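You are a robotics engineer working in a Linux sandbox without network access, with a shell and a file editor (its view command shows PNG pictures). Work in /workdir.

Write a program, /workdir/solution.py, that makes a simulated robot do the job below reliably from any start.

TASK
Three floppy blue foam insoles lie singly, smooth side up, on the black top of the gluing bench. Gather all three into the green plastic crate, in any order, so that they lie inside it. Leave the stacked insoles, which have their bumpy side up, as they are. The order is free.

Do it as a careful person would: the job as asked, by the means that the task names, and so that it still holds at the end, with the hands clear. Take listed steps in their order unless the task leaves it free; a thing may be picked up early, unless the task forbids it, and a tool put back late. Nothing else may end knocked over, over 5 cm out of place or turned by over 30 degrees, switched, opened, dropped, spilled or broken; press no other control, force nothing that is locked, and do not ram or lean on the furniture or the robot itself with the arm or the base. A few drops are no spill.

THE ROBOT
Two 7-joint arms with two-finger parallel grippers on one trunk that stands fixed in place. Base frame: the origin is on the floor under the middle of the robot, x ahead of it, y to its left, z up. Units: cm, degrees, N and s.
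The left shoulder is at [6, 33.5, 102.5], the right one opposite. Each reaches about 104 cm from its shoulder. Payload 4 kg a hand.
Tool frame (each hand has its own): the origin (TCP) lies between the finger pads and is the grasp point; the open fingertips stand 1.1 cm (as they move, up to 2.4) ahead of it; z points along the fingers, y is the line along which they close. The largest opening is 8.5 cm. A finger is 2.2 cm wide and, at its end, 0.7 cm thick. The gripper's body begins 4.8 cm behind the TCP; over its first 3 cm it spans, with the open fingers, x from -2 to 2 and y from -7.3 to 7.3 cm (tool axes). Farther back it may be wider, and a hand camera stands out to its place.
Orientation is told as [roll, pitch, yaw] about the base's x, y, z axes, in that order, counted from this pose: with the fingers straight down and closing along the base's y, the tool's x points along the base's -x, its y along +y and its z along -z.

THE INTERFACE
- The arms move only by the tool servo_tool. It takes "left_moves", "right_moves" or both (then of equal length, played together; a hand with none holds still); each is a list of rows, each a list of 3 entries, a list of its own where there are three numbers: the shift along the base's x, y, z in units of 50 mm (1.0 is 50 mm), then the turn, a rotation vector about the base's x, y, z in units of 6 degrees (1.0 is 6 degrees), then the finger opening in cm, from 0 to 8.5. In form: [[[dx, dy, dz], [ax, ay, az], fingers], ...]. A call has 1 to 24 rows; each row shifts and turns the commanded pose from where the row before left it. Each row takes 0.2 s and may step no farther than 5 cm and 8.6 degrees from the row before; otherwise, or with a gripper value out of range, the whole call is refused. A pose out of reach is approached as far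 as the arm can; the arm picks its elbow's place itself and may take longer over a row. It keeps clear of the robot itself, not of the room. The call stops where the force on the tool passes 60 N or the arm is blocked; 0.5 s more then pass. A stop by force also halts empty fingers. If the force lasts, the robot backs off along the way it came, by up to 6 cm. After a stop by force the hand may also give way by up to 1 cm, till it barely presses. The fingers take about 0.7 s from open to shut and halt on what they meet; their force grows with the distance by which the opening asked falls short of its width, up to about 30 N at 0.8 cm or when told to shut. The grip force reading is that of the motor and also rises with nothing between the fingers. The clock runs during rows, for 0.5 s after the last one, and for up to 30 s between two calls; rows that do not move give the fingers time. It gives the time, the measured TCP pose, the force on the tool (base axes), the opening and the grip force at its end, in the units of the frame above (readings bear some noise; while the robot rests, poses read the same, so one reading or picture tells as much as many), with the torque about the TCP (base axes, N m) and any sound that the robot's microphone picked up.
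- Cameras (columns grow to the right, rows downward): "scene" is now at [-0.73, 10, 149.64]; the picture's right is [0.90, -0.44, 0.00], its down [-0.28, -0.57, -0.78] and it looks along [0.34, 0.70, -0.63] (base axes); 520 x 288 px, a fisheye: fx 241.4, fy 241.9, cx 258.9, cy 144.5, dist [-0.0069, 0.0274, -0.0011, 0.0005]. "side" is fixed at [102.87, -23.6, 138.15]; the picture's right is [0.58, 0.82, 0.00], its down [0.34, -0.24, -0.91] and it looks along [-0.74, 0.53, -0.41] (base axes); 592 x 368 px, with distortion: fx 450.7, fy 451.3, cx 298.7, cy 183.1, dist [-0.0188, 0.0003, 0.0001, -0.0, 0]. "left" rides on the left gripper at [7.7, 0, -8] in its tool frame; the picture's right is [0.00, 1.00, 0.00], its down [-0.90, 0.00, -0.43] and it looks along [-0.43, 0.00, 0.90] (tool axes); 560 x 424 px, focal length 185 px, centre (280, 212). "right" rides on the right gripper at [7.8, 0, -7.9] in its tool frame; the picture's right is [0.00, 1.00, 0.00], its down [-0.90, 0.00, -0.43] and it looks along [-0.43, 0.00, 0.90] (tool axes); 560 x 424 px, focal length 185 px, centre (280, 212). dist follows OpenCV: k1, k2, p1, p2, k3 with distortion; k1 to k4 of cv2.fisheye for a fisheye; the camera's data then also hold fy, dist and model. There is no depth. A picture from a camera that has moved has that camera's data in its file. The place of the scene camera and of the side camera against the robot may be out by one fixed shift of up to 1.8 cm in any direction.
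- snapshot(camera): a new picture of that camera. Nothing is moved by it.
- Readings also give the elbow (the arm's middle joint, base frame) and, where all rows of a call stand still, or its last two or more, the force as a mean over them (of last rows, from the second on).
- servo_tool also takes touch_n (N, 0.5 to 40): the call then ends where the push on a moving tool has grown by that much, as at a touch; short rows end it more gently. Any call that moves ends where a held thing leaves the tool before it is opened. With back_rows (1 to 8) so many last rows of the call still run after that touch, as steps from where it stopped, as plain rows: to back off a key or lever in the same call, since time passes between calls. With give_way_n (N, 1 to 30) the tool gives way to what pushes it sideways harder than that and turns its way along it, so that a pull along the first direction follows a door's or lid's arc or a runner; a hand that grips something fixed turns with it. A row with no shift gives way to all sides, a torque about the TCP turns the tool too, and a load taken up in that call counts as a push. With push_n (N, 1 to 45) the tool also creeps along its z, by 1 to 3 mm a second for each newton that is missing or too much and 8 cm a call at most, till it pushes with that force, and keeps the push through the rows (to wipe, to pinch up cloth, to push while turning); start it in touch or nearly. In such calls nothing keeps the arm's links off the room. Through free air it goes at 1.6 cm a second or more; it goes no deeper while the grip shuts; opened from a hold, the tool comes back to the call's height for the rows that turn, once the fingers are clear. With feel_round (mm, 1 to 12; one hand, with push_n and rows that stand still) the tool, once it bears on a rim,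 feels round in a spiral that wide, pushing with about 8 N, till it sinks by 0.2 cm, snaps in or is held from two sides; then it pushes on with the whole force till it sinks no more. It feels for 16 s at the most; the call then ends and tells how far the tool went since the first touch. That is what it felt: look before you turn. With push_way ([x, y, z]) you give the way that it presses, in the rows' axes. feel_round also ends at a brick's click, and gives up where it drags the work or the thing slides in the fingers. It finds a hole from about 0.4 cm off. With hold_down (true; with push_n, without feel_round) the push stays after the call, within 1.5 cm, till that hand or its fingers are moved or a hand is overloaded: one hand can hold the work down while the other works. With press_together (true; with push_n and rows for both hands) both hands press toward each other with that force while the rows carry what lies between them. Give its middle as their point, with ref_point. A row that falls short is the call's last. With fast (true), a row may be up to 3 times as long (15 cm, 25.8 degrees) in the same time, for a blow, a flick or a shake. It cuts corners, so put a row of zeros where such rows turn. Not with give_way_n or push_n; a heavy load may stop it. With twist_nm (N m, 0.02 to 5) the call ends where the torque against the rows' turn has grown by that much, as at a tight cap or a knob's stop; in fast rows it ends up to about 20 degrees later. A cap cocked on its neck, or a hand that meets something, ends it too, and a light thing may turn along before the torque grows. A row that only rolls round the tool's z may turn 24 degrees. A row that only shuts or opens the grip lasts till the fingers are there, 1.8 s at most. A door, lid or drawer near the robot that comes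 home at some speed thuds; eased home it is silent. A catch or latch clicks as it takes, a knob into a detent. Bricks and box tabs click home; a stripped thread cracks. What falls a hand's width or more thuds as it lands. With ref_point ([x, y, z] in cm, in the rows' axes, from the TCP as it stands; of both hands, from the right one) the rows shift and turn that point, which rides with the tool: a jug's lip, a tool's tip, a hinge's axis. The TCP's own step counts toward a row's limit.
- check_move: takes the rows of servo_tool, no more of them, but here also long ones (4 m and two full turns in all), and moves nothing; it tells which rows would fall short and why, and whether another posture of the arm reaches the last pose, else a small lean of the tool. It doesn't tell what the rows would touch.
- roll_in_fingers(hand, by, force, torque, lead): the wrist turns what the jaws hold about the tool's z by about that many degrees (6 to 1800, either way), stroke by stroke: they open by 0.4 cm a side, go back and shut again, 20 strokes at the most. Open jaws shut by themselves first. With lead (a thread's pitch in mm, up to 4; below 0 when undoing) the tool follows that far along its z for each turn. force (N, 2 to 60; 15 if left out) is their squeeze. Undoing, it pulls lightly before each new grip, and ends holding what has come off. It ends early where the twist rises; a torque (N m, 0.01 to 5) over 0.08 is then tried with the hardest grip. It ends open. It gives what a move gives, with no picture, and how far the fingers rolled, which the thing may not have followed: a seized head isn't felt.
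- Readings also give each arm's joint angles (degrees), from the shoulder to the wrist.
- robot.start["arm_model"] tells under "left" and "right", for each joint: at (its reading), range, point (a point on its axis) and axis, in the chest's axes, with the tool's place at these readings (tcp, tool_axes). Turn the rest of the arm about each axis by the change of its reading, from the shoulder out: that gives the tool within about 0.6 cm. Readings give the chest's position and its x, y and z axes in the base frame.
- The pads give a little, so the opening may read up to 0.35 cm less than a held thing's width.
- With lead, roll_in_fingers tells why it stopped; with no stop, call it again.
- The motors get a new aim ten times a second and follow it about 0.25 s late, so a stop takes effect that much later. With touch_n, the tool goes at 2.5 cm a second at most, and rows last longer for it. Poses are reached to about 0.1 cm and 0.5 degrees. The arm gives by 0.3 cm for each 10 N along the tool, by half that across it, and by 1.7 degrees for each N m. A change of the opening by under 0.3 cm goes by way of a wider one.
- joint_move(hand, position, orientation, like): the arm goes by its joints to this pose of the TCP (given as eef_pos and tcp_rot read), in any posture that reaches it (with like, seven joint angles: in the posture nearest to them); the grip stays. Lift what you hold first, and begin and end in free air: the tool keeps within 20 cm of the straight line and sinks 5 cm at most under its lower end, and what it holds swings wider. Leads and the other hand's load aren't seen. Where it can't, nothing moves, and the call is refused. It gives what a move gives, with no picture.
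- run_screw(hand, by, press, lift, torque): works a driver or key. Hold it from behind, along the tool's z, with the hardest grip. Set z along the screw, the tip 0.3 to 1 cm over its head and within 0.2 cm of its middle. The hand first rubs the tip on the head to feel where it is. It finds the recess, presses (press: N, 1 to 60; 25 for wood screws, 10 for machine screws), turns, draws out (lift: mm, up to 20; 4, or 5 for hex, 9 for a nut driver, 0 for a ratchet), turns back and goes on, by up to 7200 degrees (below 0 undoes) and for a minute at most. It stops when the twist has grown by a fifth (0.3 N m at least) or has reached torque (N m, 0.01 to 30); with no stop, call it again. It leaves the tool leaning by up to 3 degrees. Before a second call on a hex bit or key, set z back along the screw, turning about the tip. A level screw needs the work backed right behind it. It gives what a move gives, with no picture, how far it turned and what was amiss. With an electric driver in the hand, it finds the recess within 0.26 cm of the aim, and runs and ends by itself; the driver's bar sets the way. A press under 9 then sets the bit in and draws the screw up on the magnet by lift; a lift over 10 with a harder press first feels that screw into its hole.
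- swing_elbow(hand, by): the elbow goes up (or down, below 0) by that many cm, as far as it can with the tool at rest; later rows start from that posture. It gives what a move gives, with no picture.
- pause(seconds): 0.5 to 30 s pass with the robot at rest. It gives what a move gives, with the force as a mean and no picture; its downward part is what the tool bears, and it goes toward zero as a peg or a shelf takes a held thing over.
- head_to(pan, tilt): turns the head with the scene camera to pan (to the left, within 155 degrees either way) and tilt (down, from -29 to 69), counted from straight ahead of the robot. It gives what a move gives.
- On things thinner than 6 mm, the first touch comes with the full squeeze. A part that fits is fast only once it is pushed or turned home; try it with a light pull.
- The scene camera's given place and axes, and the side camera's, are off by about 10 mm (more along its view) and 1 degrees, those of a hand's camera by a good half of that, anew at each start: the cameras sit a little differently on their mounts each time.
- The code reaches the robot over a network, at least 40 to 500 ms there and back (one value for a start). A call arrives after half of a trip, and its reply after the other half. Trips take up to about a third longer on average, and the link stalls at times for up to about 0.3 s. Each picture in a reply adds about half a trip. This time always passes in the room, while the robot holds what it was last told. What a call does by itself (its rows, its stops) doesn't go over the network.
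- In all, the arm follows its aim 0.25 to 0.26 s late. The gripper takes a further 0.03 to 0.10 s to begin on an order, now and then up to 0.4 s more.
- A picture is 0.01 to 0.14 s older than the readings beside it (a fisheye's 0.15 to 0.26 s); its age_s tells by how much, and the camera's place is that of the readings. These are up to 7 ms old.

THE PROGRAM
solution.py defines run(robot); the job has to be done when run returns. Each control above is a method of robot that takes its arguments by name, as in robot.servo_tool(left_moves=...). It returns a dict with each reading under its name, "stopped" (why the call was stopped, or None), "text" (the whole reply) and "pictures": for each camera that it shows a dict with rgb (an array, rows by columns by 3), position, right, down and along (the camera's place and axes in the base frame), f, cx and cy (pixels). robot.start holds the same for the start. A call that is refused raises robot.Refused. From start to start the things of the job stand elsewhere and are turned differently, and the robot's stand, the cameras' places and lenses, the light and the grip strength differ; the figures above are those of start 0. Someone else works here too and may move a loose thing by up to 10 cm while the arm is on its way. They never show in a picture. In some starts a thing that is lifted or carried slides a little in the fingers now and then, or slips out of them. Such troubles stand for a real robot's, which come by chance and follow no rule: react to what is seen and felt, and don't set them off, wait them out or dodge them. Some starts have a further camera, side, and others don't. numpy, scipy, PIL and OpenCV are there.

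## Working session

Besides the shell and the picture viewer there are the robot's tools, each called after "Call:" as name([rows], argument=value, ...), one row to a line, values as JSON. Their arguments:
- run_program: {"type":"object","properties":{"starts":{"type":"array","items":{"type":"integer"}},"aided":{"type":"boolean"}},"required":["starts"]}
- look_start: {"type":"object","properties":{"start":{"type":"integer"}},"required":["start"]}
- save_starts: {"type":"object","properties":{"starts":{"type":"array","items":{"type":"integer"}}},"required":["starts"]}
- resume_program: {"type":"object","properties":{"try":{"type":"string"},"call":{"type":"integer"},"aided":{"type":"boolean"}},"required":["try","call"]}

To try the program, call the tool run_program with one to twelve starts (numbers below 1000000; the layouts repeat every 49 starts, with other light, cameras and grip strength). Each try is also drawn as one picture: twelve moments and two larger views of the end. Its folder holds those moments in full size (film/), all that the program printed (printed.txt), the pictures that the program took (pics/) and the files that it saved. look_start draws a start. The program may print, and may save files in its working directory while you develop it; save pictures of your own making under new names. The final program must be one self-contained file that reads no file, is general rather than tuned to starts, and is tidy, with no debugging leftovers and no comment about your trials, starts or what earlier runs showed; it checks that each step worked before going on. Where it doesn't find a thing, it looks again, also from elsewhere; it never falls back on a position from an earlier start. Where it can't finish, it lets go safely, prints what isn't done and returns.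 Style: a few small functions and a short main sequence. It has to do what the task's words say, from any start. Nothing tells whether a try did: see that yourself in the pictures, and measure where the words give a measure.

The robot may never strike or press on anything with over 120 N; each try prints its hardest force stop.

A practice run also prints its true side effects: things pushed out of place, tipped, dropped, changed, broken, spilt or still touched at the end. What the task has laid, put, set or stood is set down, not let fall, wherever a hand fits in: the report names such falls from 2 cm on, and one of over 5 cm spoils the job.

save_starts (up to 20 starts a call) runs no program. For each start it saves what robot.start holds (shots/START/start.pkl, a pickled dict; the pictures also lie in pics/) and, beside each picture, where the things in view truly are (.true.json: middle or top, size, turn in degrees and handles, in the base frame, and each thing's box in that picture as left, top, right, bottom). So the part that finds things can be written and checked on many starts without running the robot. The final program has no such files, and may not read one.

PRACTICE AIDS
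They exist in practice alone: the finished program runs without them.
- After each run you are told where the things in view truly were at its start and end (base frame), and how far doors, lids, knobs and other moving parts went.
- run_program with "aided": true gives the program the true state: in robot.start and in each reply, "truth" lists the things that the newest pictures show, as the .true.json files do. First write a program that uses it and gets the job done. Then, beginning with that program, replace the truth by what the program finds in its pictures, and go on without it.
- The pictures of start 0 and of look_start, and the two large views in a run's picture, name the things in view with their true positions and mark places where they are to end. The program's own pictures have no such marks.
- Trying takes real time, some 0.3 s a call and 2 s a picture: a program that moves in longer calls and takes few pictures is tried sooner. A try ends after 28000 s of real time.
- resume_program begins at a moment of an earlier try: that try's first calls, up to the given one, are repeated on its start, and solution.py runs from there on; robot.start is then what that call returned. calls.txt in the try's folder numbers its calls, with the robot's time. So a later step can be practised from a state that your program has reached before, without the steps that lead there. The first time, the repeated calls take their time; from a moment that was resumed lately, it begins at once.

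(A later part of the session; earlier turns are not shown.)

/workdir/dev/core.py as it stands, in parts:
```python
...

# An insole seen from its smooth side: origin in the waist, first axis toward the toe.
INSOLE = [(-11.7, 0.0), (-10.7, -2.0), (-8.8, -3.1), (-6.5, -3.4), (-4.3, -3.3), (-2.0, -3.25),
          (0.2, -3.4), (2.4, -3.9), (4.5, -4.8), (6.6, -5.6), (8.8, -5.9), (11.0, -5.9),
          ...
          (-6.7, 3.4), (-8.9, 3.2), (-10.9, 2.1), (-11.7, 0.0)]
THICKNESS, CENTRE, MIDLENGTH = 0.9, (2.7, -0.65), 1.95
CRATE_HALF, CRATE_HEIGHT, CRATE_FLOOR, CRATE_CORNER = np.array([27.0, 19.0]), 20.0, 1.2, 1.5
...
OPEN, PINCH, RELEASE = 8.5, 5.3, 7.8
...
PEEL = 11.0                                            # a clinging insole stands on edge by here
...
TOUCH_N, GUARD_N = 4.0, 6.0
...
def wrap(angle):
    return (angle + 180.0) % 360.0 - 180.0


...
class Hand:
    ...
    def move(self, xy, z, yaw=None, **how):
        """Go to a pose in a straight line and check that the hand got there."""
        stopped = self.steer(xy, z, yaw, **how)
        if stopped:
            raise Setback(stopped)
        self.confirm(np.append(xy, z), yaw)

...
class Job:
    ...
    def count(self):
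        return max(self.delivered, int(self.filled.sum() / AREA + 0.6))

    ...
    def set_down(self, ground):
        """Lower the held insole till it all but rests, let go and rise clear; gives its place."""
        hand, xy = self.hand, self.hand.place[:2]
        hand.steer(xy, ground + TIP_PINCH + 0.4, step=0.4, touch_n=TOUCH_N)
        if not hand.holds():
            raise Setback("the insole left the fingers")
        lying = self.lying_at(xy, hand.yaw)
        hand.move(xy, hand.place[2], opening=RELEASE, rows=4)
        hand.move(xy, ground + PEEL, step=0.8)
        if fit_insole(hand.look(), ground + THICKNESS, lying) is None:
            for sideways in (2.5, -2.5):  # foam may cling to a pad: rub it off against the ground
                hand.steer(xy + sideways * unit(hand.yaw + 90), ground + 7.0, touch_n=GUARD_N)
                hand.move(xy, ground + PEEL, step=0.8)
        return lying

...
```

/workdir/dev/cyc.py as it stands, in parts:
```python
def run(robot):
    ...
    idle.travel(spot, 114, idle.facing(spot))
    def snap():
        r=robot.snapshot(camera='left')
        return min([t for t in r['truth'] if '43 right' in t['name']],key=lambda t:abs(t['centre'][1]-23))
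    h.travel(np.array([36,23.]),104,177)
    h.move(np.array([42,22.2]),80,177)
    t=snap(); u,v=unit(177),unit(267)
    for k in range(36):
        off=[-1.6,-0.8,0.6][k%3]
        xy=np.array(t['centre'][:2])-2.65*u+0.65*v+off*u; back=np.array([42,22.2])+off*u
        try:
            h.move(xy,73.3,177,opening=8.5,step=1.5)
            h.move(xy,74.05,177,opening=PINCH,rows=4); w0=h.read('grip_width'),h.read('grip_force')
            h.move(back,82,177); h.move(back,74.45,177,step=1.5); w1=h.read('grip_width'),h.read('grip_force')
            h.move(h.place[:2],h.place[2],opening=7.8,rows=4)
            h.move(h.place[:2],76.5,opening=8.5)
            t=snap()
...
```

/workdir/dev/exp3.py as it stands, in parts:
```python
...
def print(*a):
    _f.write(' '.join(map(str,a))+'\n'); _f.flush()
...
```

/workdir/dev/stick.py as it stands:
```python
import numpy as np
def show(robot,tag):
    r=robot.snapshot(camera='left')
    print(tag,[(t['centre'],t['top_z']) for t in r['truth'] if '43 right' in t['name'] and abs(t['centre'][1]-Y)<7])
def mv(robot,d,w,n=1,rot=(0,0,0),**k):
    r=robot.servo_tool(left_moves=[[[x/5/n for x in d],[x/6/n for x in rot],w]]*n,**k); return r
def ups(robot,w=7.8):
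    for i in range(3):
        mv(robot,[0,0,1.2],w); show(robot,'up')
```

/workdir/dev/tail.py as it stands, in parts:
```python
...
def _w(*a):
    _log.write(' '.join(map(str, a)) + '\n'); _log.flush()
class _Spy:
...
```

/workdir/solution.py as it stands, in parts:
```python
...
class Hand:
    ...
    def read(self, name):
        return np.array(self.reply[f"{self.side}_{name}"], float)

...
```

Call:
run_program(starts=[0,6,7,9], aided=true)

```text
start 0: the program ran to its end; ended at 71 s after 48 calls; force stops 0; side effects: none; picture: runs/027_start0/film.png
truly, at the start (base frame, cm): size 43 right insole middle [39.4, 23.0, 72.5]; spare crate top [31.9, 77.8, 73.2], turned -52.0 degrees; size 43 right insole middle [39.4, 35.0, 72.5]; size 43 right insole middle [39.4, 11.0, 72.5]
truly, at the end (base frame, cm): size 43 right insole middle [41.9, 21.2, 79.2]; spare crate top [31.9, 77.8, 73.2], turned -52.0 degrees; size 43 right insole middle [39.4, 35.0, 72.5]; size 43 right insole middle [39.4, 11.0, 72.5]; size 41 left insole middle [75.0, 20.6, 75.0]; size 41 left insole middle [75.2, 22.6, 75.2]; size 41 left insole middle [75.7, 18.5, 74.4]; size 41 right insole middle [75.5, 32.1, 75.6]; size 41 right insole middle [75.1, 33.7, 75.4]; size 41 right insole middle [75.8, 35.3, 75.3]; size 41 left insole middle [77.3, 16.0, 73.6]; size 41 right insole middle [76.7, 37.0, 75.1]; size 41 right insole middle [77.5, 38.7, 74.7]; size 41 right insole middle [78.4, 40.5, 74.0]; size 41 left insole middle [82.2, 12.7, 75.6]; glue roller middle [85.3, 30.6, 85.9], turned to 0.0 degrees (shut 0.0, open 360.0)
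truly, parts that move: glue roller turns from 0 (shut) to 360 (open) degrees: 0 at the start, 0 to 0 on the way, 0 at the end

start 6: the program ran to its end; ended at 408 s after 259 calls; force stops 0; side effects: none; picture: runs/027_start6/film.png
truly, at the start (base frame, cm): size 43 right insole middle [39.4, 23.0, 72.5]; spare crate top [33.4, 75.3, 73.2], turned -12.0 degrees; size 43 right insole middle [39.4, 35.0, 72.5]; size 43 right insole middle [39.4, 11.0, 72.5]
truly, at the end (base frame, cm): size 43 right insole middle [39.4, 22.8, 72.5]; size 43 right insole middle [39.4, 35.0, 72.5]; size 43 right insole middle [39.4, 11.0, 72.5]; size 41 left insole middle [75.0, 20.6, 75.0]; size 41 left insole middle [75.2, 22.6, 75.2]; size 41 left insole middle [75.7, 18.5, 74.4]; size 41 right insole middle [75.5, 32.1, 75.6]; size 41 right insole middle [75.1, 33.7, 75.4]; size 41 left insole middle [77.3, 16.0, 73.6]; size 41 right insole middle [75.8, 35.3, 75.3]; size 41 right insole middle [76.7, 37.0, 75.1]; size 41 right insole middle [77.5, 38.7, 74.7]; size 41 right insole middle [78.4, 40.5, 74.0]; size 41 left insole middle [82.2, 12.7, 75.6]
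truly, parts that move: glue roller turns from 0 (shut) to 360 (open) degrees: 0 at the start, 0 to 0 on the way, 0 at the end; pressure roller turns from 0 (shut) to 360 (open) degrees: 0 at the start, 0 to 0 on the way, 0 at the end

start 7: the program ran to its end; ended at 155 s after 97 calls; force stops 0; side effects: insole is still touched; picture: runs/027_start7/film.png
truly, at the start (base frame, cm): size 43 right insole middle [39.4, 23.0, 72.5]; spare crate top [29.9, 75.1, 73.2], turned 166.0 degrees; size 43 right insole middle [39.4, 35.0, 72.5]; size 43 right insole middle [39.4, 11.0, 72.5]
truly, at the end (base frame, cm): size 43 right insole middle [39.3, 21.6, 81.2]; size 43 right insole middle [39.4, 35.0, 72.5]; size 43 right insole middle [39.4, 11.0, 72.5]; size 41 left insole middle [75.0, 20.6, 75.0]; size 41 left insole middle [75.2, 22.6, 75.2]; size 41 left insole middle [75.7, 18.5, 74.4]; size 41 right insole middle [75.5, 32.1, 75.6]; size 41 right insole middle [75.1, 33.7, 75.4]; size 41 left insole middle [77.3, 16.0, 73.6]; size 41 right insole middle [75.8, 35.3, 75.3]; size 41 right insole middle [76.7, 37.0, 75.1]; size 41 right insole middle [77.5, 38.7, 74.7]; size 41 left insole middle [82.2, 12.7, 75.6]; size 41 right insole middle [78.4, 40.5, 74.0]; glue roller middle [85.3, 30.6, 85.9], turned to 0.0 degrees (shut 0.0, open 360.0); pressure roller middle [86.7, 30.6, 91.2], turned to 0.0 degrees (shut 0.0, open 360.0)
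truly, parts that move: glue roller turns from 0 (shut) to 360 (open) degrees: 0 at the start, 0 to 0 on the way, 0 at the end; pressure roller turns from 0 (shut) to 360 (open) degrees: 0 at the start, 0 to 0 on the way, 0 at the end

start 9: the program ran to its end; ended at 163 s after 121 calls; force stops 0; side effects: none; picture: runs/027_start9/film.png
truly, at the start (base frame, cm): size 43 right insole middle [39.4, 23.0, 72.5]; spare crate top [31.7, 78.7, 73.2], turned -42.0 degrees; size 43 right insole middle [39.4, 35.0, 72.5]; size 43 right insole middle [39.4, 11.0, 72.5]
truly, at the end (base frame, cm): size 43 right insole middle [41.2, 19.9, 72.8]; size 43 right insole middle [39.4, 35.0, 72.5]; size 43 right insole middle [39.4, 11.0, 72.5]; size 41 left insole middle [75.0, 20.6, 75.0]; size 41 left insole middle [75.2, 22.6, 75.2]; size 41 left insole middle [75.7, 18.5, 74.4]; size 41 right insole middle [75.5, 32.1, 75.6]; size 41 right insole middle [75.1, 33.7, 75.4]; size 41 left insole middle [77.3, 16.0, 73.6]; size 41 right insole middle [75.8, 35.3, 75.3]; size 41 right insole middle [76.7, 37.0, 75.1]; size 41 right insole middle [77.5, 38.7, 74.7]; size 41 left insole middle [82.2, 12.7, 75.6]; size 41 right insole middle [78.4, 40.5, 74.0]; glue roller middle [85.3, 30.6, 85.9], turned to 0.0 degrees (shut 0.0, open 360.0); pressure roller middle [86.7, 30.6, 91.2], turned to 0.0 degrees (shut 0.0, open 360.0)
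truly, parts that move: glue roller turns from 0 (shut) to 360 (open) degrees: 0 at the start, 0 to 0 on the way, 0 at the end; pressure roller turns from 0 (shut) to 360 (open) degrees: 0 at the start, 0 to 0 on the way, 0 at the end
```

```bash
cd /workdir; cat > dev/cycsum.py <<'E'
import re,glob,sys,numpy as np
R=[]
for f in sorted(glob.glob(f'runs/{sys.argv[1]}_*/log.txt')):
    for l in open(f):
        m=re.match(r'(\d+) ([-\d.]+) ([\d.]+) ([\d.]+) ([\d.]+) ([\d.]+) \[([\d.]+), ([\d.]+), ([\d.]+)\] ([\d.]+)',l)
        if m: R.append([float(x) for x in m.groups()])
        else: print(f,l.strip()[:100])
R=np.array(R)
for o in np.unique(R[:,1]):
    r=R[R[:,1]==o]; dy=r[:,7]-np.median(r[:,7])
    print(o,len(r),'w',np.percentile(r[:,4],[0,50,100]),'F',np.percentile(r[:,5],[0,50,100]),'dy',np.round(dy[abs(dy)>0.35],1),'stuck',(r[:,9]>73.4).sum())
E
python3 dev/cycsum.py 027
```

```text
runs/027_start0/log.txt [41.9, 21.2, 79.2] 84.3
runs/027_start6/log.txt [40.0, 21.7, 72.5] 72.9
runs/027_start7/log.txt [39.3, 21.5, 81.2] 83.8
runs/027_start9/log.txt [40.2, 21.2, 72.5] 72.9
runs/027_start9/log.txt [41.2, 19.9, 72.8] 73.8
-1.6 25 w [5.6  5.64 5.72] F [10.3 11.1 12.1] dy [-0.8 -1.2 -1.3 -1.1] stuck 4
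-0.8 23 w [5.6  5.68 5.74] F [10.5 11.4 13.1] dy [0.4] stuck 0
0.6 23 w [5.58 5.67 5.75] F [11.3 12.1 13.1] dy [-0.8 -0.9 -1.  -1. ] stuck 1
```

```bash
cd /workdir && sed -i 's/off=\[-1.6,-0.8,0.6\]\[k%3\]/off=[-1.1,-0.8,-0.5][k%3]/' dev/cyc.py && cat dev/core.py dev/cyc.py > solution.py; tail -3 runs/027_start0/log.txt runs/027_start7/log.txt; tail -6 runs/027_start0/calls.txt runs/027_start7/calls.txt
```

```text
tail: option used in invalid context -- 3
tail: option used in invalid context -- 6
```

Call:
run_program(starts=[0,7,9,18], aided=true)

```text
start 0: the program ran to its end; ended at 332 s after 262 calls; force stops 0; side effects: none; picture: runs/028_start0/film.png
truly, at the start (base frame, cm): size 43 right insole middle [39.4, 23.0, 72.5]; spare crate top [31.9, 77.8, 73.2], turned -52.0 degrees; size 43 right insole middle [39.4, 35.0, 72.5]; size 43 right insole middle [39.4, 11.0, 72.5]
truly, at the end (base frame, cm): size 43 right insole middle [39.3, 22.9, 72.5]; spare crate top [31.9, 77.8, 73.2], turned -52.0 degrees; size 43 right insole middle [39.4, 35.0, 72.5]; size 43 right insole middle [39.4, 11.0, 72.5]; size 41 left insole middle [75.0, 20.6, 75.0]; size 41 left insole middle [75.2, 22.6, 75.2]; size 41 left insole middle [75.7, 18.5, 74.4]; size 41 right insole middle [75.5, 32.1, 75.6]; size 41 right insole middle [75.1, 33.7, 75.4]; size 41 left insole middle [77.3, 16.0, 73.6]; size 41 right insole middle [75.8, 35.3, 75.3]; size 41 right insole middle [76.7, 37.0, 75.1]; size 41 right insole middle [77.5, 38.7, 74.7]; size 41 right insole middle [78.4, 40.5, 74.0]; size 41 left insole middle [82.2, 12.7, 75.6]; glue roller middle [85.3, 30.6, 85.9], turned to 0.0 degrees (shut 0.0, open 360.0)
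truly, parts that move: glue roller turns from 0 (shut) to 360 (open) degrees: 0 at the start, 0 to 0 on the way, 0 at the end

start 7: the program ran to its end; ended at 404 s after 262 calls; force stops 0; side effects: none; picture: runs/028_start7/film.png
truly, at the start (base frame, cm): size 43 right insole middle [39.4, 23.0, 72.5]; spare crate top [29.9, 75.1, 73.2], turned 166.0 degrees; size 43 right insole middle [39.4, 35.0, 72.5]; size 43 right insole middle [39.4, 11.0, 72.5]
truly, at the end (base frame, cm): size 43 right insole middle [39.4, 23.0, 72.5]; size 43 right insole middle [39.4, 35.1, 72.5]; size 43 right insole middle [39.4, 11.0, 72.5]; size 41 left insole middle [75.0, 20.6, 75.0]; size 41 left insole middle [75.2, 22.6, 75.2]; size 41 left insole middle [75.7, 18.5, 74.4]; size 41 right insole middle [75.5, 32.1, 75.6]; size 41 right insole middle [75.1, 33.7, 75.4]; size 41 left insole middle [77.3, 16.0, 73.6]; size 41 right insole middle [75.8, 35.3, 75.3]; size 41 right insole middle [76.7, 37.0, 75.1]; size 41 right insole middle [77.5, 38.7, 74.7]; size 41 right insole middle [78.4, 40.5, 74.0]; size 41 left insole middle [82.2, 12.7, 75.6]; glue roller middle [85.3, 30.6, 85.9], turned to 0.0 degrees (shut 0.0, open 360.0)
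truly, parts that move: glue roller turns from 0 (shut) to 360 (open) degrees: 0 at the start, 0 to 0 on the way, 0 at the end; pressure roller turns from 0 (shut) to 360 (open) degrees: 0 at the start, 0 to 0 on the way, 0 at the end

start 9: the program ran to its end; ended at 324 s after 259 calls; force stops 0; side effects: none; picture: runs/028_start9/film.png
truly, at the start (base frame, cm): size 43 right insole middle [39.4, 23.0, 72.5]; spare crate top [31.7, 78.7, 73.2], turned -42.0 degrees; size 43 right insole middle [39.4, 35.0, 72.5]; size 43 right insole middle [39.4, 11.0, 72.5]
truly, at the end (base frame, cm): size 43 right insole middle [39.4, 22.8, 72.5]; size 43 right insole middle [39.4, 35.0, 72.5]; size 43 right insole middle [39.4, 11.0, 72.5]; size 41 left insole middle [75.0, 20.6, 75.0]; size 41 left insole middle [75.2, 22.6, 75.2]; size 41 left insole middle [75.7, 18.5, 74.4]; size 41 right insole middle [75.5, 32.1, 75.6]; size 41 right insole middle [75.1, 33.7, 75.4]; size 41 left insole middle [77.3, 16.0, 73.6]; size 41 right insole middle [75.8, 35.3, 75.3]; size 41 right insole middle [76.7, 37.0, 75.1]; size 41 right insole middle [77.5, 38.7, 74.7]; size 41 right insole middle [78.4, 40.5, 74.0]; size 41 left insole middle [82.2, 12.7, 75.6]; glue roller middle [85.3, 30.6, 85.9], turned to 0.0 degrees (shut 0.0, open 360.0)
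truly, parts that move: glue roller turns from 0 (shut) to 360 (open) degrees: 0 at the start, 0 to 0 on the way, 0 at the end

start 18: the program ran to its end; ended at 28 s after 13 calls; force stops 0; side effects: none; picture: runs/028_start18/film.png
truly, at the start (base frame, cm): size 43 right insole middle [39.4, 23.0, 72.5]; spare crate top [30.6, 79.0, 73.2], turned 47.0 degrees; size 43 right insole middle [39.4, 35.0, 72.5]; size 43 right insole middle [39.4, 11.0, 72.5]
truly, at the end (base frame, cm): size 43 right insole middle [39.8, 28.4, 72.8]; size 43 right insole middle [39.4, 35.0, 72.5]; size 43 right insole middle [39.4, 11.0, 72.5]; size 41 left insole middle [75.0, 20.6, 75.0]; size 41 left insole middle [75.2, 22.6, 75.2]; size 41 left insole middle [75.7, 18.5, 74.4]; size 41 right insole middle [75.5, 32.1, 75.6]; size 41 right insole middle [75.1, 33.7, 75.4]; size 41 left insole middle [77.3, 16.0, 73.6]; size 41 right insole middle [75.8, 35.3, 75.3]; size 41 right insole middle [76.7, 37.0, 75.1]; size 41 right insole middle [77.5, 38.7, 74.7]; size 41 right insole middle [78.4, 40.5, 74.0]; size 41 left insole middle [82.2, 12.7, 75.6]; glue roller middle [85.3, 30.6, 85.9], turned to 0.0 degrees (shut 0.0, open 360.0)
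truly, parts that move: glue roller turns from 0 (shut) to 360 (open) degrees: 0 at the start, 0 to 0 on the way, 0 at the end
```

```bash
cd /workdir; python3 dev/cycsum.py 028
```

```text
runs/028_start0/log.txt [39.4, 21.3, 72.5] 72.9
runs/028_start0/log.txt [40.8, 24.4, 72.5] 72.9
runs/028_start18/log.txt [39.8, 28.4, 72.8] 73.9
runs/028_start7/log.txt [40.3, 24.5, 72.5] 72.9
runs/028_start7/log.txt [39.9, 25.7, 72.6] 73.3
runs/028_start9/log.txt [39.3, 20.9, 72.5] 72.9
-1.1 37 w [5.56 5.64 5.72] F [10.2 11.2 11.8] dy [-1.2  0.8  1.5  0.9  1.  -0.4  0.7  1.5 -1. ] stuck 6
-0.8 36 w [5.58 5.66 5.72] F [11.  11.8 13.1] dy [-1.6] stuck 0
-0.5 36 w [5.6  5.64 5.73] F [11.3 12.7 13.5] dy [0.4] stuck 0
```

```bash
cd /workdir && sed -i 's/off=\[-1.1,-0.8,-0.5\]\[k%3\]/off=[-0.65,-0.4,-0.2][k%3]/' dev/cyc.py && cat dev/core.py dev/cyc.py > solution.py; for r in 027_start0 027_start7; do tail -n 3 runs/$r/log.txt; tail -n 6 runs/$r/calls.txt; done
```

```text
4 -0.8 5.65 12.2 5.65 12.2 [39.4, 23.1, 72.5] 72.9 
5 0.6 5.69 12.5 5.61 12.2 [39.5, 21.9, 73.9] 76.0 STUCK
    [41.9, 21.2, 79.2] 84.3
43 65.4 s servo_tool
44 67.0 s servo_tool
45 68.3 s servo_tool
46 68.4 s snapshot
47 70.7 s servo_tool
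48 70.7 s snapshot
11 0.6 5.64 12.5 5.62 12.6 [39.6, 22.9, 72.5] 72.9 
12 -1.6 5.62 12.9 5.65 10.3 [39.3, 21.7, 74.3] 76.0 STUCK
    [39.3, 21.5, 81.2] 83.8
92 147.7 s servo_tool
93 150.0 s servo_tool
94 151.0 s servo_tool
95 151.3 s snapshot
96 153.9 s servo_tool
97 154.2 s snapshot
```

Call:
run_program(starts=[0,7,9,18], aided=true)

```text
start 0: the program ran to its end; ended at 317 s after 256 calls; force stops 0; side effects: none; picture: runs/029_start0/film.png
truly, at the start (base frame, cm): size 43 right insole middle [39.4, 23.0, 72.5]; spare crate top [31.9, 77.8, 73.2], turned -52.0 degrees; size 43 right insole middle [39.4, 35.0, 72.5]; size 43 right insole middle [39.4, 11.0, 72.5]
truly, at the end (base frame, cm): size 43 right insole middle [39.3, 22.9, 72.5]; spare crate top [31.9, 77.8, 73.2], turned -52.0 degrees; size 43 right insole middle [39.4, 35.0, 72.5]; size 43 right insole middle [39.4, 11.0, 72.5]; size 41 left insole middle [75.0, 20.6, 75.0]; size 41 left insole middle [75.2, 22.6, 75.2]; size 41 left insole middle [75.7, 18.5, 74.4]; size 41 right insole middle [75.5, 32.1, 75.6]; size 41 right insole middle [75.1, 33.7, 75.4]; size 41 left insole middle [77.3, 16.0, 73.6]; size 41 right insole middle [75.8, 35.3, 75.3]; size 41 right insole middle [76.7, 37.0, 75.1]; size 41 right insole middle [77.5, 38.7, 74.7]; size 41 right insole middle [78.4, 40.5, 74.0]; size 41 left insole middle [82.2, 12.7, 75.6]; glue roller middle [85.3, 30.6, 85.9], turned to 0.0 degrees (shut 0.0, open 360.0)
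truly, parts that move: glue roller turns from 0 (shut) to 360 (open) degrees: 0 at the start, 0 to 0 on the way, 0 at the end

start 7: the program ran to its end; ended at 392 s after 259 calls; force stops 0; side effects: none; picture: runs/029_start7/film.png
truly, at the start (base frame, cm): size 43 right insole middle [39.4, 23.0, 72.5]; spare crate top [29.9, 75.1, 73.2], turned 166.0 degrees; size 43 right insole middle [39.4, 35.0, 72.5]; size 43 right insole middle [39.4, 11.0, 72.5]
truly, at the end (base frame, cm): size 43 right insole middle [39.2, 22.9, 72.5]; size 43 right insole middle [39.4, 35.0, 72.5]; size 43 right insole middle [39.4, 11.0, 72.5]; size 41 left insole middle [75.0, 20.6, 75.0]; size 41 left insole middle [75.2, 22.6, 75.2]; size 41 left insole middle [75.7, 18.5, 74.4]; size 41 right insole middle [75.5, 32.1, 75.6]; size 41 right insole middle [75.1, 33.7, 75.4]; size 41 left insole middle [77.3, 16.0, 73.6]; size 41 right insole middle [75.8, 35.3, 75.3]; size 41 right insole middle [76.7, 37.0, 75.1]; size 41 right insole middle [77.5, 38.7, 74.7]; size 41 right insole middle [78.4, 40.5, 74.0]; size 41 left insole middle [82.2, 12.7, 75.6]
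truly, parts that move: glue roller turns from 0 (shut) to 360 (open) degrees: 0 at the start, 0 to 0 on the way, 0 at the end

start 9: the program ran to its end; ended at 325 s after 256 calls; force stops 0; side effects: none; picture: runs/029_start9/film.png
truly, at the start (base frame, cm): size 43 right insole middle [39.4, 23.0, 72.5]; spare crate top [31.7, 78.7, 73.2], turned -42.0 degrees; size 43 right insole middle [39.4, 35.0, 72.5]; size 43 right insole middle [39.4, 11.0, 72.5]
truly, at the end (base frame, cm): size 43 right insole middle [39.5, 22.8, 72.5]; spare crate top [31.7, 78.7, 73.2], turned -42.0 degrees; size 43 right insole middle [39.4, 35.0, 72.5]; size 43 right insole middle [39.4, 11.0, 72.5]; size 41 left insole middle [75.0, 20.6, 75.0]; size 41 left insole middle [75.2, 22.6, 75.2]; size 41 left insole middle [75.7, 18.5, 74.4]; size 41 right insole middle [75.5, 32.1, 75.6]; size 41 right insole middle [75.1, 33.7, 75.4]; size 41 left insole middle [77.3, 16.0, 73.6]; size 41 right insole middle [75.8, 35.3, 75.3]; size 41 right insole middle [76.7, 37.0, 75.1]; size 41 right insole middle [77.5, 38.7, 74.7]; size 41 right insole middle [78.4, 40.5, 74.0]; size 41 left insole middle [82.2, 12.7, 75.6]; glue roller middle [85.3, 30.6, 85.9], turned to 0.0 degrees (shut 0.0, open 360.0)
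truly, parts that move: glue roller turns from 0 (shut) to 360 (open) degrees: 0 at the start, 0 to 0 on the way, 0 at the end

start 18: the program ran to its end; ended at 329 s after 256 calls; force stops 0; side effects: none; picture: runs/029_start18/film.png
truly, at the start (base frame, cm): size 43 right insole middle [39.4, 23.0, 72.5]; spare crate top [30.6, 79.0, 73.2], turned 47.0 degrees; size 43 right insole middle [39.4, 35.0, 72.5]; size 43 right insole middle [39.4, 11.0, 72.5]
truly, at the end (base frame, cm): size 43 right insole middle [39.6, 23.1, 72.5]; spare crate top [30.6, 79.0, 73.2], turned 47.0 degrees; size 43 right insole middle [39.4, 35.0, 72.5]; size 43 right insole middle [39.4, 11.0, 72.5]; size 41 left insole middle [75.0, 20.6, 75.0]; size 41 left insole middle [75.2, 22.6, 75.2]; size 41 left insole middle [75.7, 18.5, 74.4]; size 41 right insole middle [75.5, 32.1, 75.6]; size 41 right insole middle [75.1, 33.7, 75.4]; size 41 left insole middle [77.3, 16.0, 73.6]; size 41 right insole middle [75.8, 35.3, 75.3]; size 41 right insole middle [76.7, 37.0, 75.1]; size 41 right insole middle [77.5, 38.7, 74.7]; size 41 right insole middle [78.4, 40.5, 74.0]; size 41 left insole middle [82.2, 12.7, 75.6]; glue roller middle [85.3, 30.6, 85.9], turned to 0.0 degrees (shut 0.0, open 360.0)
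truly, parts that move: glue roller turns from 0 (shut) to 360 (open) degrees: 0 at the start, 0 to 0 on the way, 0 at the end
```

```bash
cd /workdir; python3 dev/cycsum.py 029
```

```text
runs/029_start7/log.txt [39.4, 21.4, 72.5] 72.9
-0.65 48 w [5.5  5.63 5.7 ] F [11.1 12.7 14.2] dy [-1.2 -0.4 -0.4] stuck 0
-0.4 48 w [5.53  5.635 5.7  ] F [11.7 12.9 14. ] dy [ 0.4 -0.5  1. ] stuck 0
-0.2 48 w [5.54 5.65 5.72] F [12.   12.95 14.4 ] dy [-1.2  0.4] stuck 1
```

```bash
cd /workdir && cat dev/stick.py > solution.py; cat >> solution.py <<'E'
Y=23
def run(robot):
    a=np.radians(177); u=np.array([np.cos(a),np.sin(a),0]); v=np.array([-np.sin(a),np.cos(a),0]); Z=np.array([0,0,1.])
    mv(robot,8.55*Z,7.8,11); show(robot,'peel')
    for s in (2.5,-2.5):
        mv(robot,s*v-4*Z,7.8,5); show(robot,'down')
        mv(robot,-s*v+4*Z,7.8,6); show(robot,'peel')
    for s in (2.5,-2.5):
        mv(robot,s*v-8*Z,7.8,9); show(robot,'deep')
        mv(robot,-s*v+8*Z,7.8,9); show(robot,'peel')
E
python3 - <<'E'
import re,glob,numpy as np
D=[]
for f in sorted(glob.glob('runs/009_*/log.txt')+glob.glob('runs/010_*/log.txt')+glob.glob('runs/026_*/log.txt')):
    L=open(f).read().split('\n')
    for i,l in enumerate(L):
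        if 'stopped in row' in l and 'w 8.5' in l and ', 73.' in l:
            p=eval(re.search(r'\[.*?\]',L[i+1]).group())
            if 41<p[0]<48: D.append((p[0]-(42.05 if p[0]<44.5 else 47.05)))
D=np.array(D); print(len(D),np.percentile(D,[0,5,25,50,75,95,100]))
E
```

```text
69 [-0.88  -0.26  -0.13  -0.08  -0.02   0.086  0.14 ]
```

Call:
resume_program(try="runs/027_start0", call=44, aided=true)

```text
start 0: the program ran to its end; ended at 87 s after 18 calls; force stops 0; side effects: none; picture: runs/030_start0/film.png
truly, at the start (base frame, cm): size 43 right insole middle [39.4, 23.0, 72.5]; spare crate top [31.9, 77.8, 73.2], turned -52.0 degrees; size 43 right insole middle [39.4, 35.0, 72.5]; size 43 right insole middle [39.4, 11.0, 72.5]
truly, at the end (base frame, cm): size 43 right insole middle [39.4, 21.0, 73.1]; spare crate top [31.9, 77.8, 73.2], turned -52.0 degrees; size 43 right insole middle [39.7, 37.3, 72.5]; size 43 right insole middle [39.4, 11.0, 72.5]; size 41 left insole middle [75.0, 20.6, 75.0]; size 41 left insole middle [75.2, 22.6, 75.2]; size 41 left insole middle [75.7, 18.5, 74.4]; size 41 right insole middle [75.5, 32.1, 75.6]; size 41 right insole middle [75.1, 33.7, 75.4]; size 41 left insole middle [77.3, 16.0, 73.6]; size 41 right insole middle [75.8, 35.3, 75.3]; size 41 right insole middle [76.7, 37.0, 75.1]; size 41 right insole middle [77.5, 38.7, 74.7]; size 41 right insole middle [78.4, 40.5, 74.0]; size 41 left insole middle [82.2, 12.7, 75.6]; glue roller middle [85.3, 30.6, 85.9], turned to 0.0 degrees (shut 0.0, open 360.0)
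truly, parts that move: glue roller turns from 0 (shut) to 360 (open) degrees: 0 at the start, 0 to 0 on the way, 0 at the end
peel [([41.7, 21.6, 77.9], 82.9)]
down [([41.6, 20.1, 75.2], 78.3)]
peel [([41.9, 21.6, 78.0], 83.0)]
down [([41.4, 25.0, 75.2], 78.6)]
peel [([42.9, 21.7, 78.1], 83.0)]
deep [([39.4, 21.0, 73.1], 74.1)]
peel [([39.4, 21.0, 73.1], 74.1)]
deep [([39.4, 21.0, 73.1], 74.1)]
peel [([39.4, 21.0, 73.1], 74.1)]
```

Call:
resume_program(try="runs/027_start7", call=93, aided=true)

```text
start 7: the program ran to its end; ended at 176 s after 18 calls; force stops 0; side effects: none; picture: runs/031_start7/film.png
truly, at the start (base frame, cm): size 43 right insole middle [39.4, 23.0, 72.5]; spare crate top [29.9, 75.1, 73.2], turned 166.0 degrees; size 43 right insole middle [39.4, 35.0, 72.5]; size 43 right insole middle [39.4, 11.0, 72.5]
truly, at the end (base frame, cm): size 43 right insole middle [40.4, 20.6, 72.6]; size 43 right insole middle [39.4, 35.0, 72.5]; size 43 right insole middle [39.4, 11.0, 72.5]; size 41 left insole middle [75.0, 20.6, 75.0]; size 41 left insole middle [75.2, 22.6, 75.2]; size 41 left insole middle [75.7, 18.5, 74.4]; size 41 right insole middle [75.5, 32.1, 75.6]; size 41 right insole middle [75.1, 33.7, 75.4]; size 41 left insole middle [77.3, 16.0, 73.6]; size 41 right insole middle [75.8, 35.3, 75.3]; size 41 right insole middle [76.7, 37.0, 75.1]; size 41 right insole middle [77.5, 38.7, 74.7]; size 41 left insole middle [82.2, 12.7, 75.6]; size 41 right insole middle [78.4, 40.5, 74.0]; glue roller middle [85.3, 30.6, 85.9], turned to 0.0 degrees (shut 0.0, open 360.0); pressure roller middle [86.7, 30.6, 91.2], turned to 0.0 degrees (shut 0.0, open 360.0)
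truly, parts that move: glue roller turns from 0 (shut) to 360 (open) degrees: 0 at the start, 0 to 0 on the way, 0 at the end; pressure roller turns from 0 (shut) to 360 (open) degrees: 0 at the start, 0 to 0 on the way, 0 at the end
peel [([39.3, 21.6, 79.7], 82.6)]
down [([39.2, 19.4, 75.8], 78.5)]
peel [([39.2, 21.9, 79.6], 82.4)]
down [([39.5, 24.3, 75.7], 78.4)]
peel [([39.3, 21.8, 79.8], 82.7)]
deep [([39.2, 19.7, 73.3], 74.5)]
peel [([40.4, 20.6, 72.6], 73.3)]
deep [([40.4, 20.6, 72.6], 73.3)]
peel [([40.4, 20.6, 72.6], 73.3)]
```

```bash
cd /workdir && python3 - <<'E'
s=open('dev/core.py').read()
def rep(a,b):
    global s
    assert s.count(a)==1,(s.count(a),a)
    s=s.replace(a,b)
a=s.index('INSOLE = ['); b=s.index('THICKNESS, CENTRE')
P=eval(s[a+9:b])
P=[(round(x+0.6,1),y) for x,y in P]
import textwrap
txt=', '.join('(%s,~%s)'%p for p in P)
lines=textwrap.wrap(txt,88)
s=s[:a]+'INSOLE = ['+'\n          '.join(lines).replace('~',' ')+']\n'+s[b:]
rep('(2.7, -0.65), 1.95','(3.3, -0.65), 2.55')
rep('origin in the waist, first axis','origin where the jaws pinch, first axis')
rep('ground + 7.0, touch_n=GUARD_N)\n                hand.move(xy, ground + PEEL','ground + 3.0, touch_n=TOUCH_N)\n                hand.move(xy, ground + PEEL')
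open('dev/core.py','w').write(s)
E
sed -n 18,30p dev/core.py
cat > dev/slip.py <<'E'

# ---- dev: emulated slips
_call0 = _Spy.__getattr__
def _ga(s, name):
    f = _call0(s, name)
    if name != 'servo_tool':
        return f
    def call(**kw):
        if not hasattr(s, 'plan'):
            rng = np.random.default_rng(int(abs(s.start['left_eef_pos'][0] * 977 + s.start['left_wrist_force'][0] * 131 + s.start['left_wrist_force'][1] * 1310)) + SEED)
            s.plan = [int(rng.integers(0, 3)), rng.choice(['rise', 'deliver', 'deliver', 'deliver']), rng.uniform(0.15, 0.9)]; s.seen = 0
            _w('SLIPPLAN', s.plan)
        names = [x.name for x in _tb.extract_stack()]
        rows = kw.get('left_moves')
        if rows and rows[0][2] == PINCH and len(rows) >= 4 and s.plan[1] in names and 'touch_n' not in kw and 'set_down' not in names and sum(r[0][2] for r in rows) > 0.5:
            s.seen += 1
            if s.seen == s.plan[0] + 1:
                k = max(1, int(len(rows) * s.plan[2]))
                f(left_moves=rows[:k] + [[rows[k][0], rows[k][1], 7.6]])
                r = dict(f(left_moves=[[[0, 0, 0], [0, 0, 0], 7.6]] * 2 + [[[0, 0, 0], [0, 0, 0], PINCH]]))
                r['stopped'] = 'EMULATED slip'; _w('SLIP at', r['left_eef_pos'])
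                return r
        return f(**kw)
    return call
_Spy.__getattr__ = _ga
SEED = 0
E
cat dev/core.py dev/tail.py dev/slip.py > solution.py; python3 -c "import solution"
```

```text
COUNT = 3
MAX_STEPS = 30

# An insole seen from its smooth side: origin where the jaws pinch, first axis toward the toe.
INSOLE = [(-11.1, 0.0), (-10.1, -2.0), (-8.2, -3.1), (-5.9, -3.4), (-3.7, -3.3), (-1.4, -3.25),
          (0.8, -3.4), (3.0, -3.9), (5.1, -4.8), (7.2, -5.6), (9.4, -5.9), (11.6, -5.9),
          (13.8, -5.4), (15.7, -4.1), (16.2, -2.0), (15.4, 0.0), (13.7, 1.5), (11.8, 2.7),
          (9.6, 3.4), (7.4, 3.6), (5.2, 3.7), (2.9, 3.5), (0.7, 3.4), (-1.6, 3.3), (-3.9, 3.3),
          (-6.1, 3.4), (-8.3, 3.2), (-10.3, 2.1), (-11.1, 0.0)]
THICKNESS, CENTRE, MIDLENGTH = 0.9, (3.3, -0.65), 2.55
CRATE_HALF, CRATE_HEIGHT, CRATE_FLOOR, CRATE_CORNER = np.array([27.0, 19.0]), 20.0, 1.2, 1.5
SLOT_PITCH, SLOT_LIMIT = 11.0, 14.0
```

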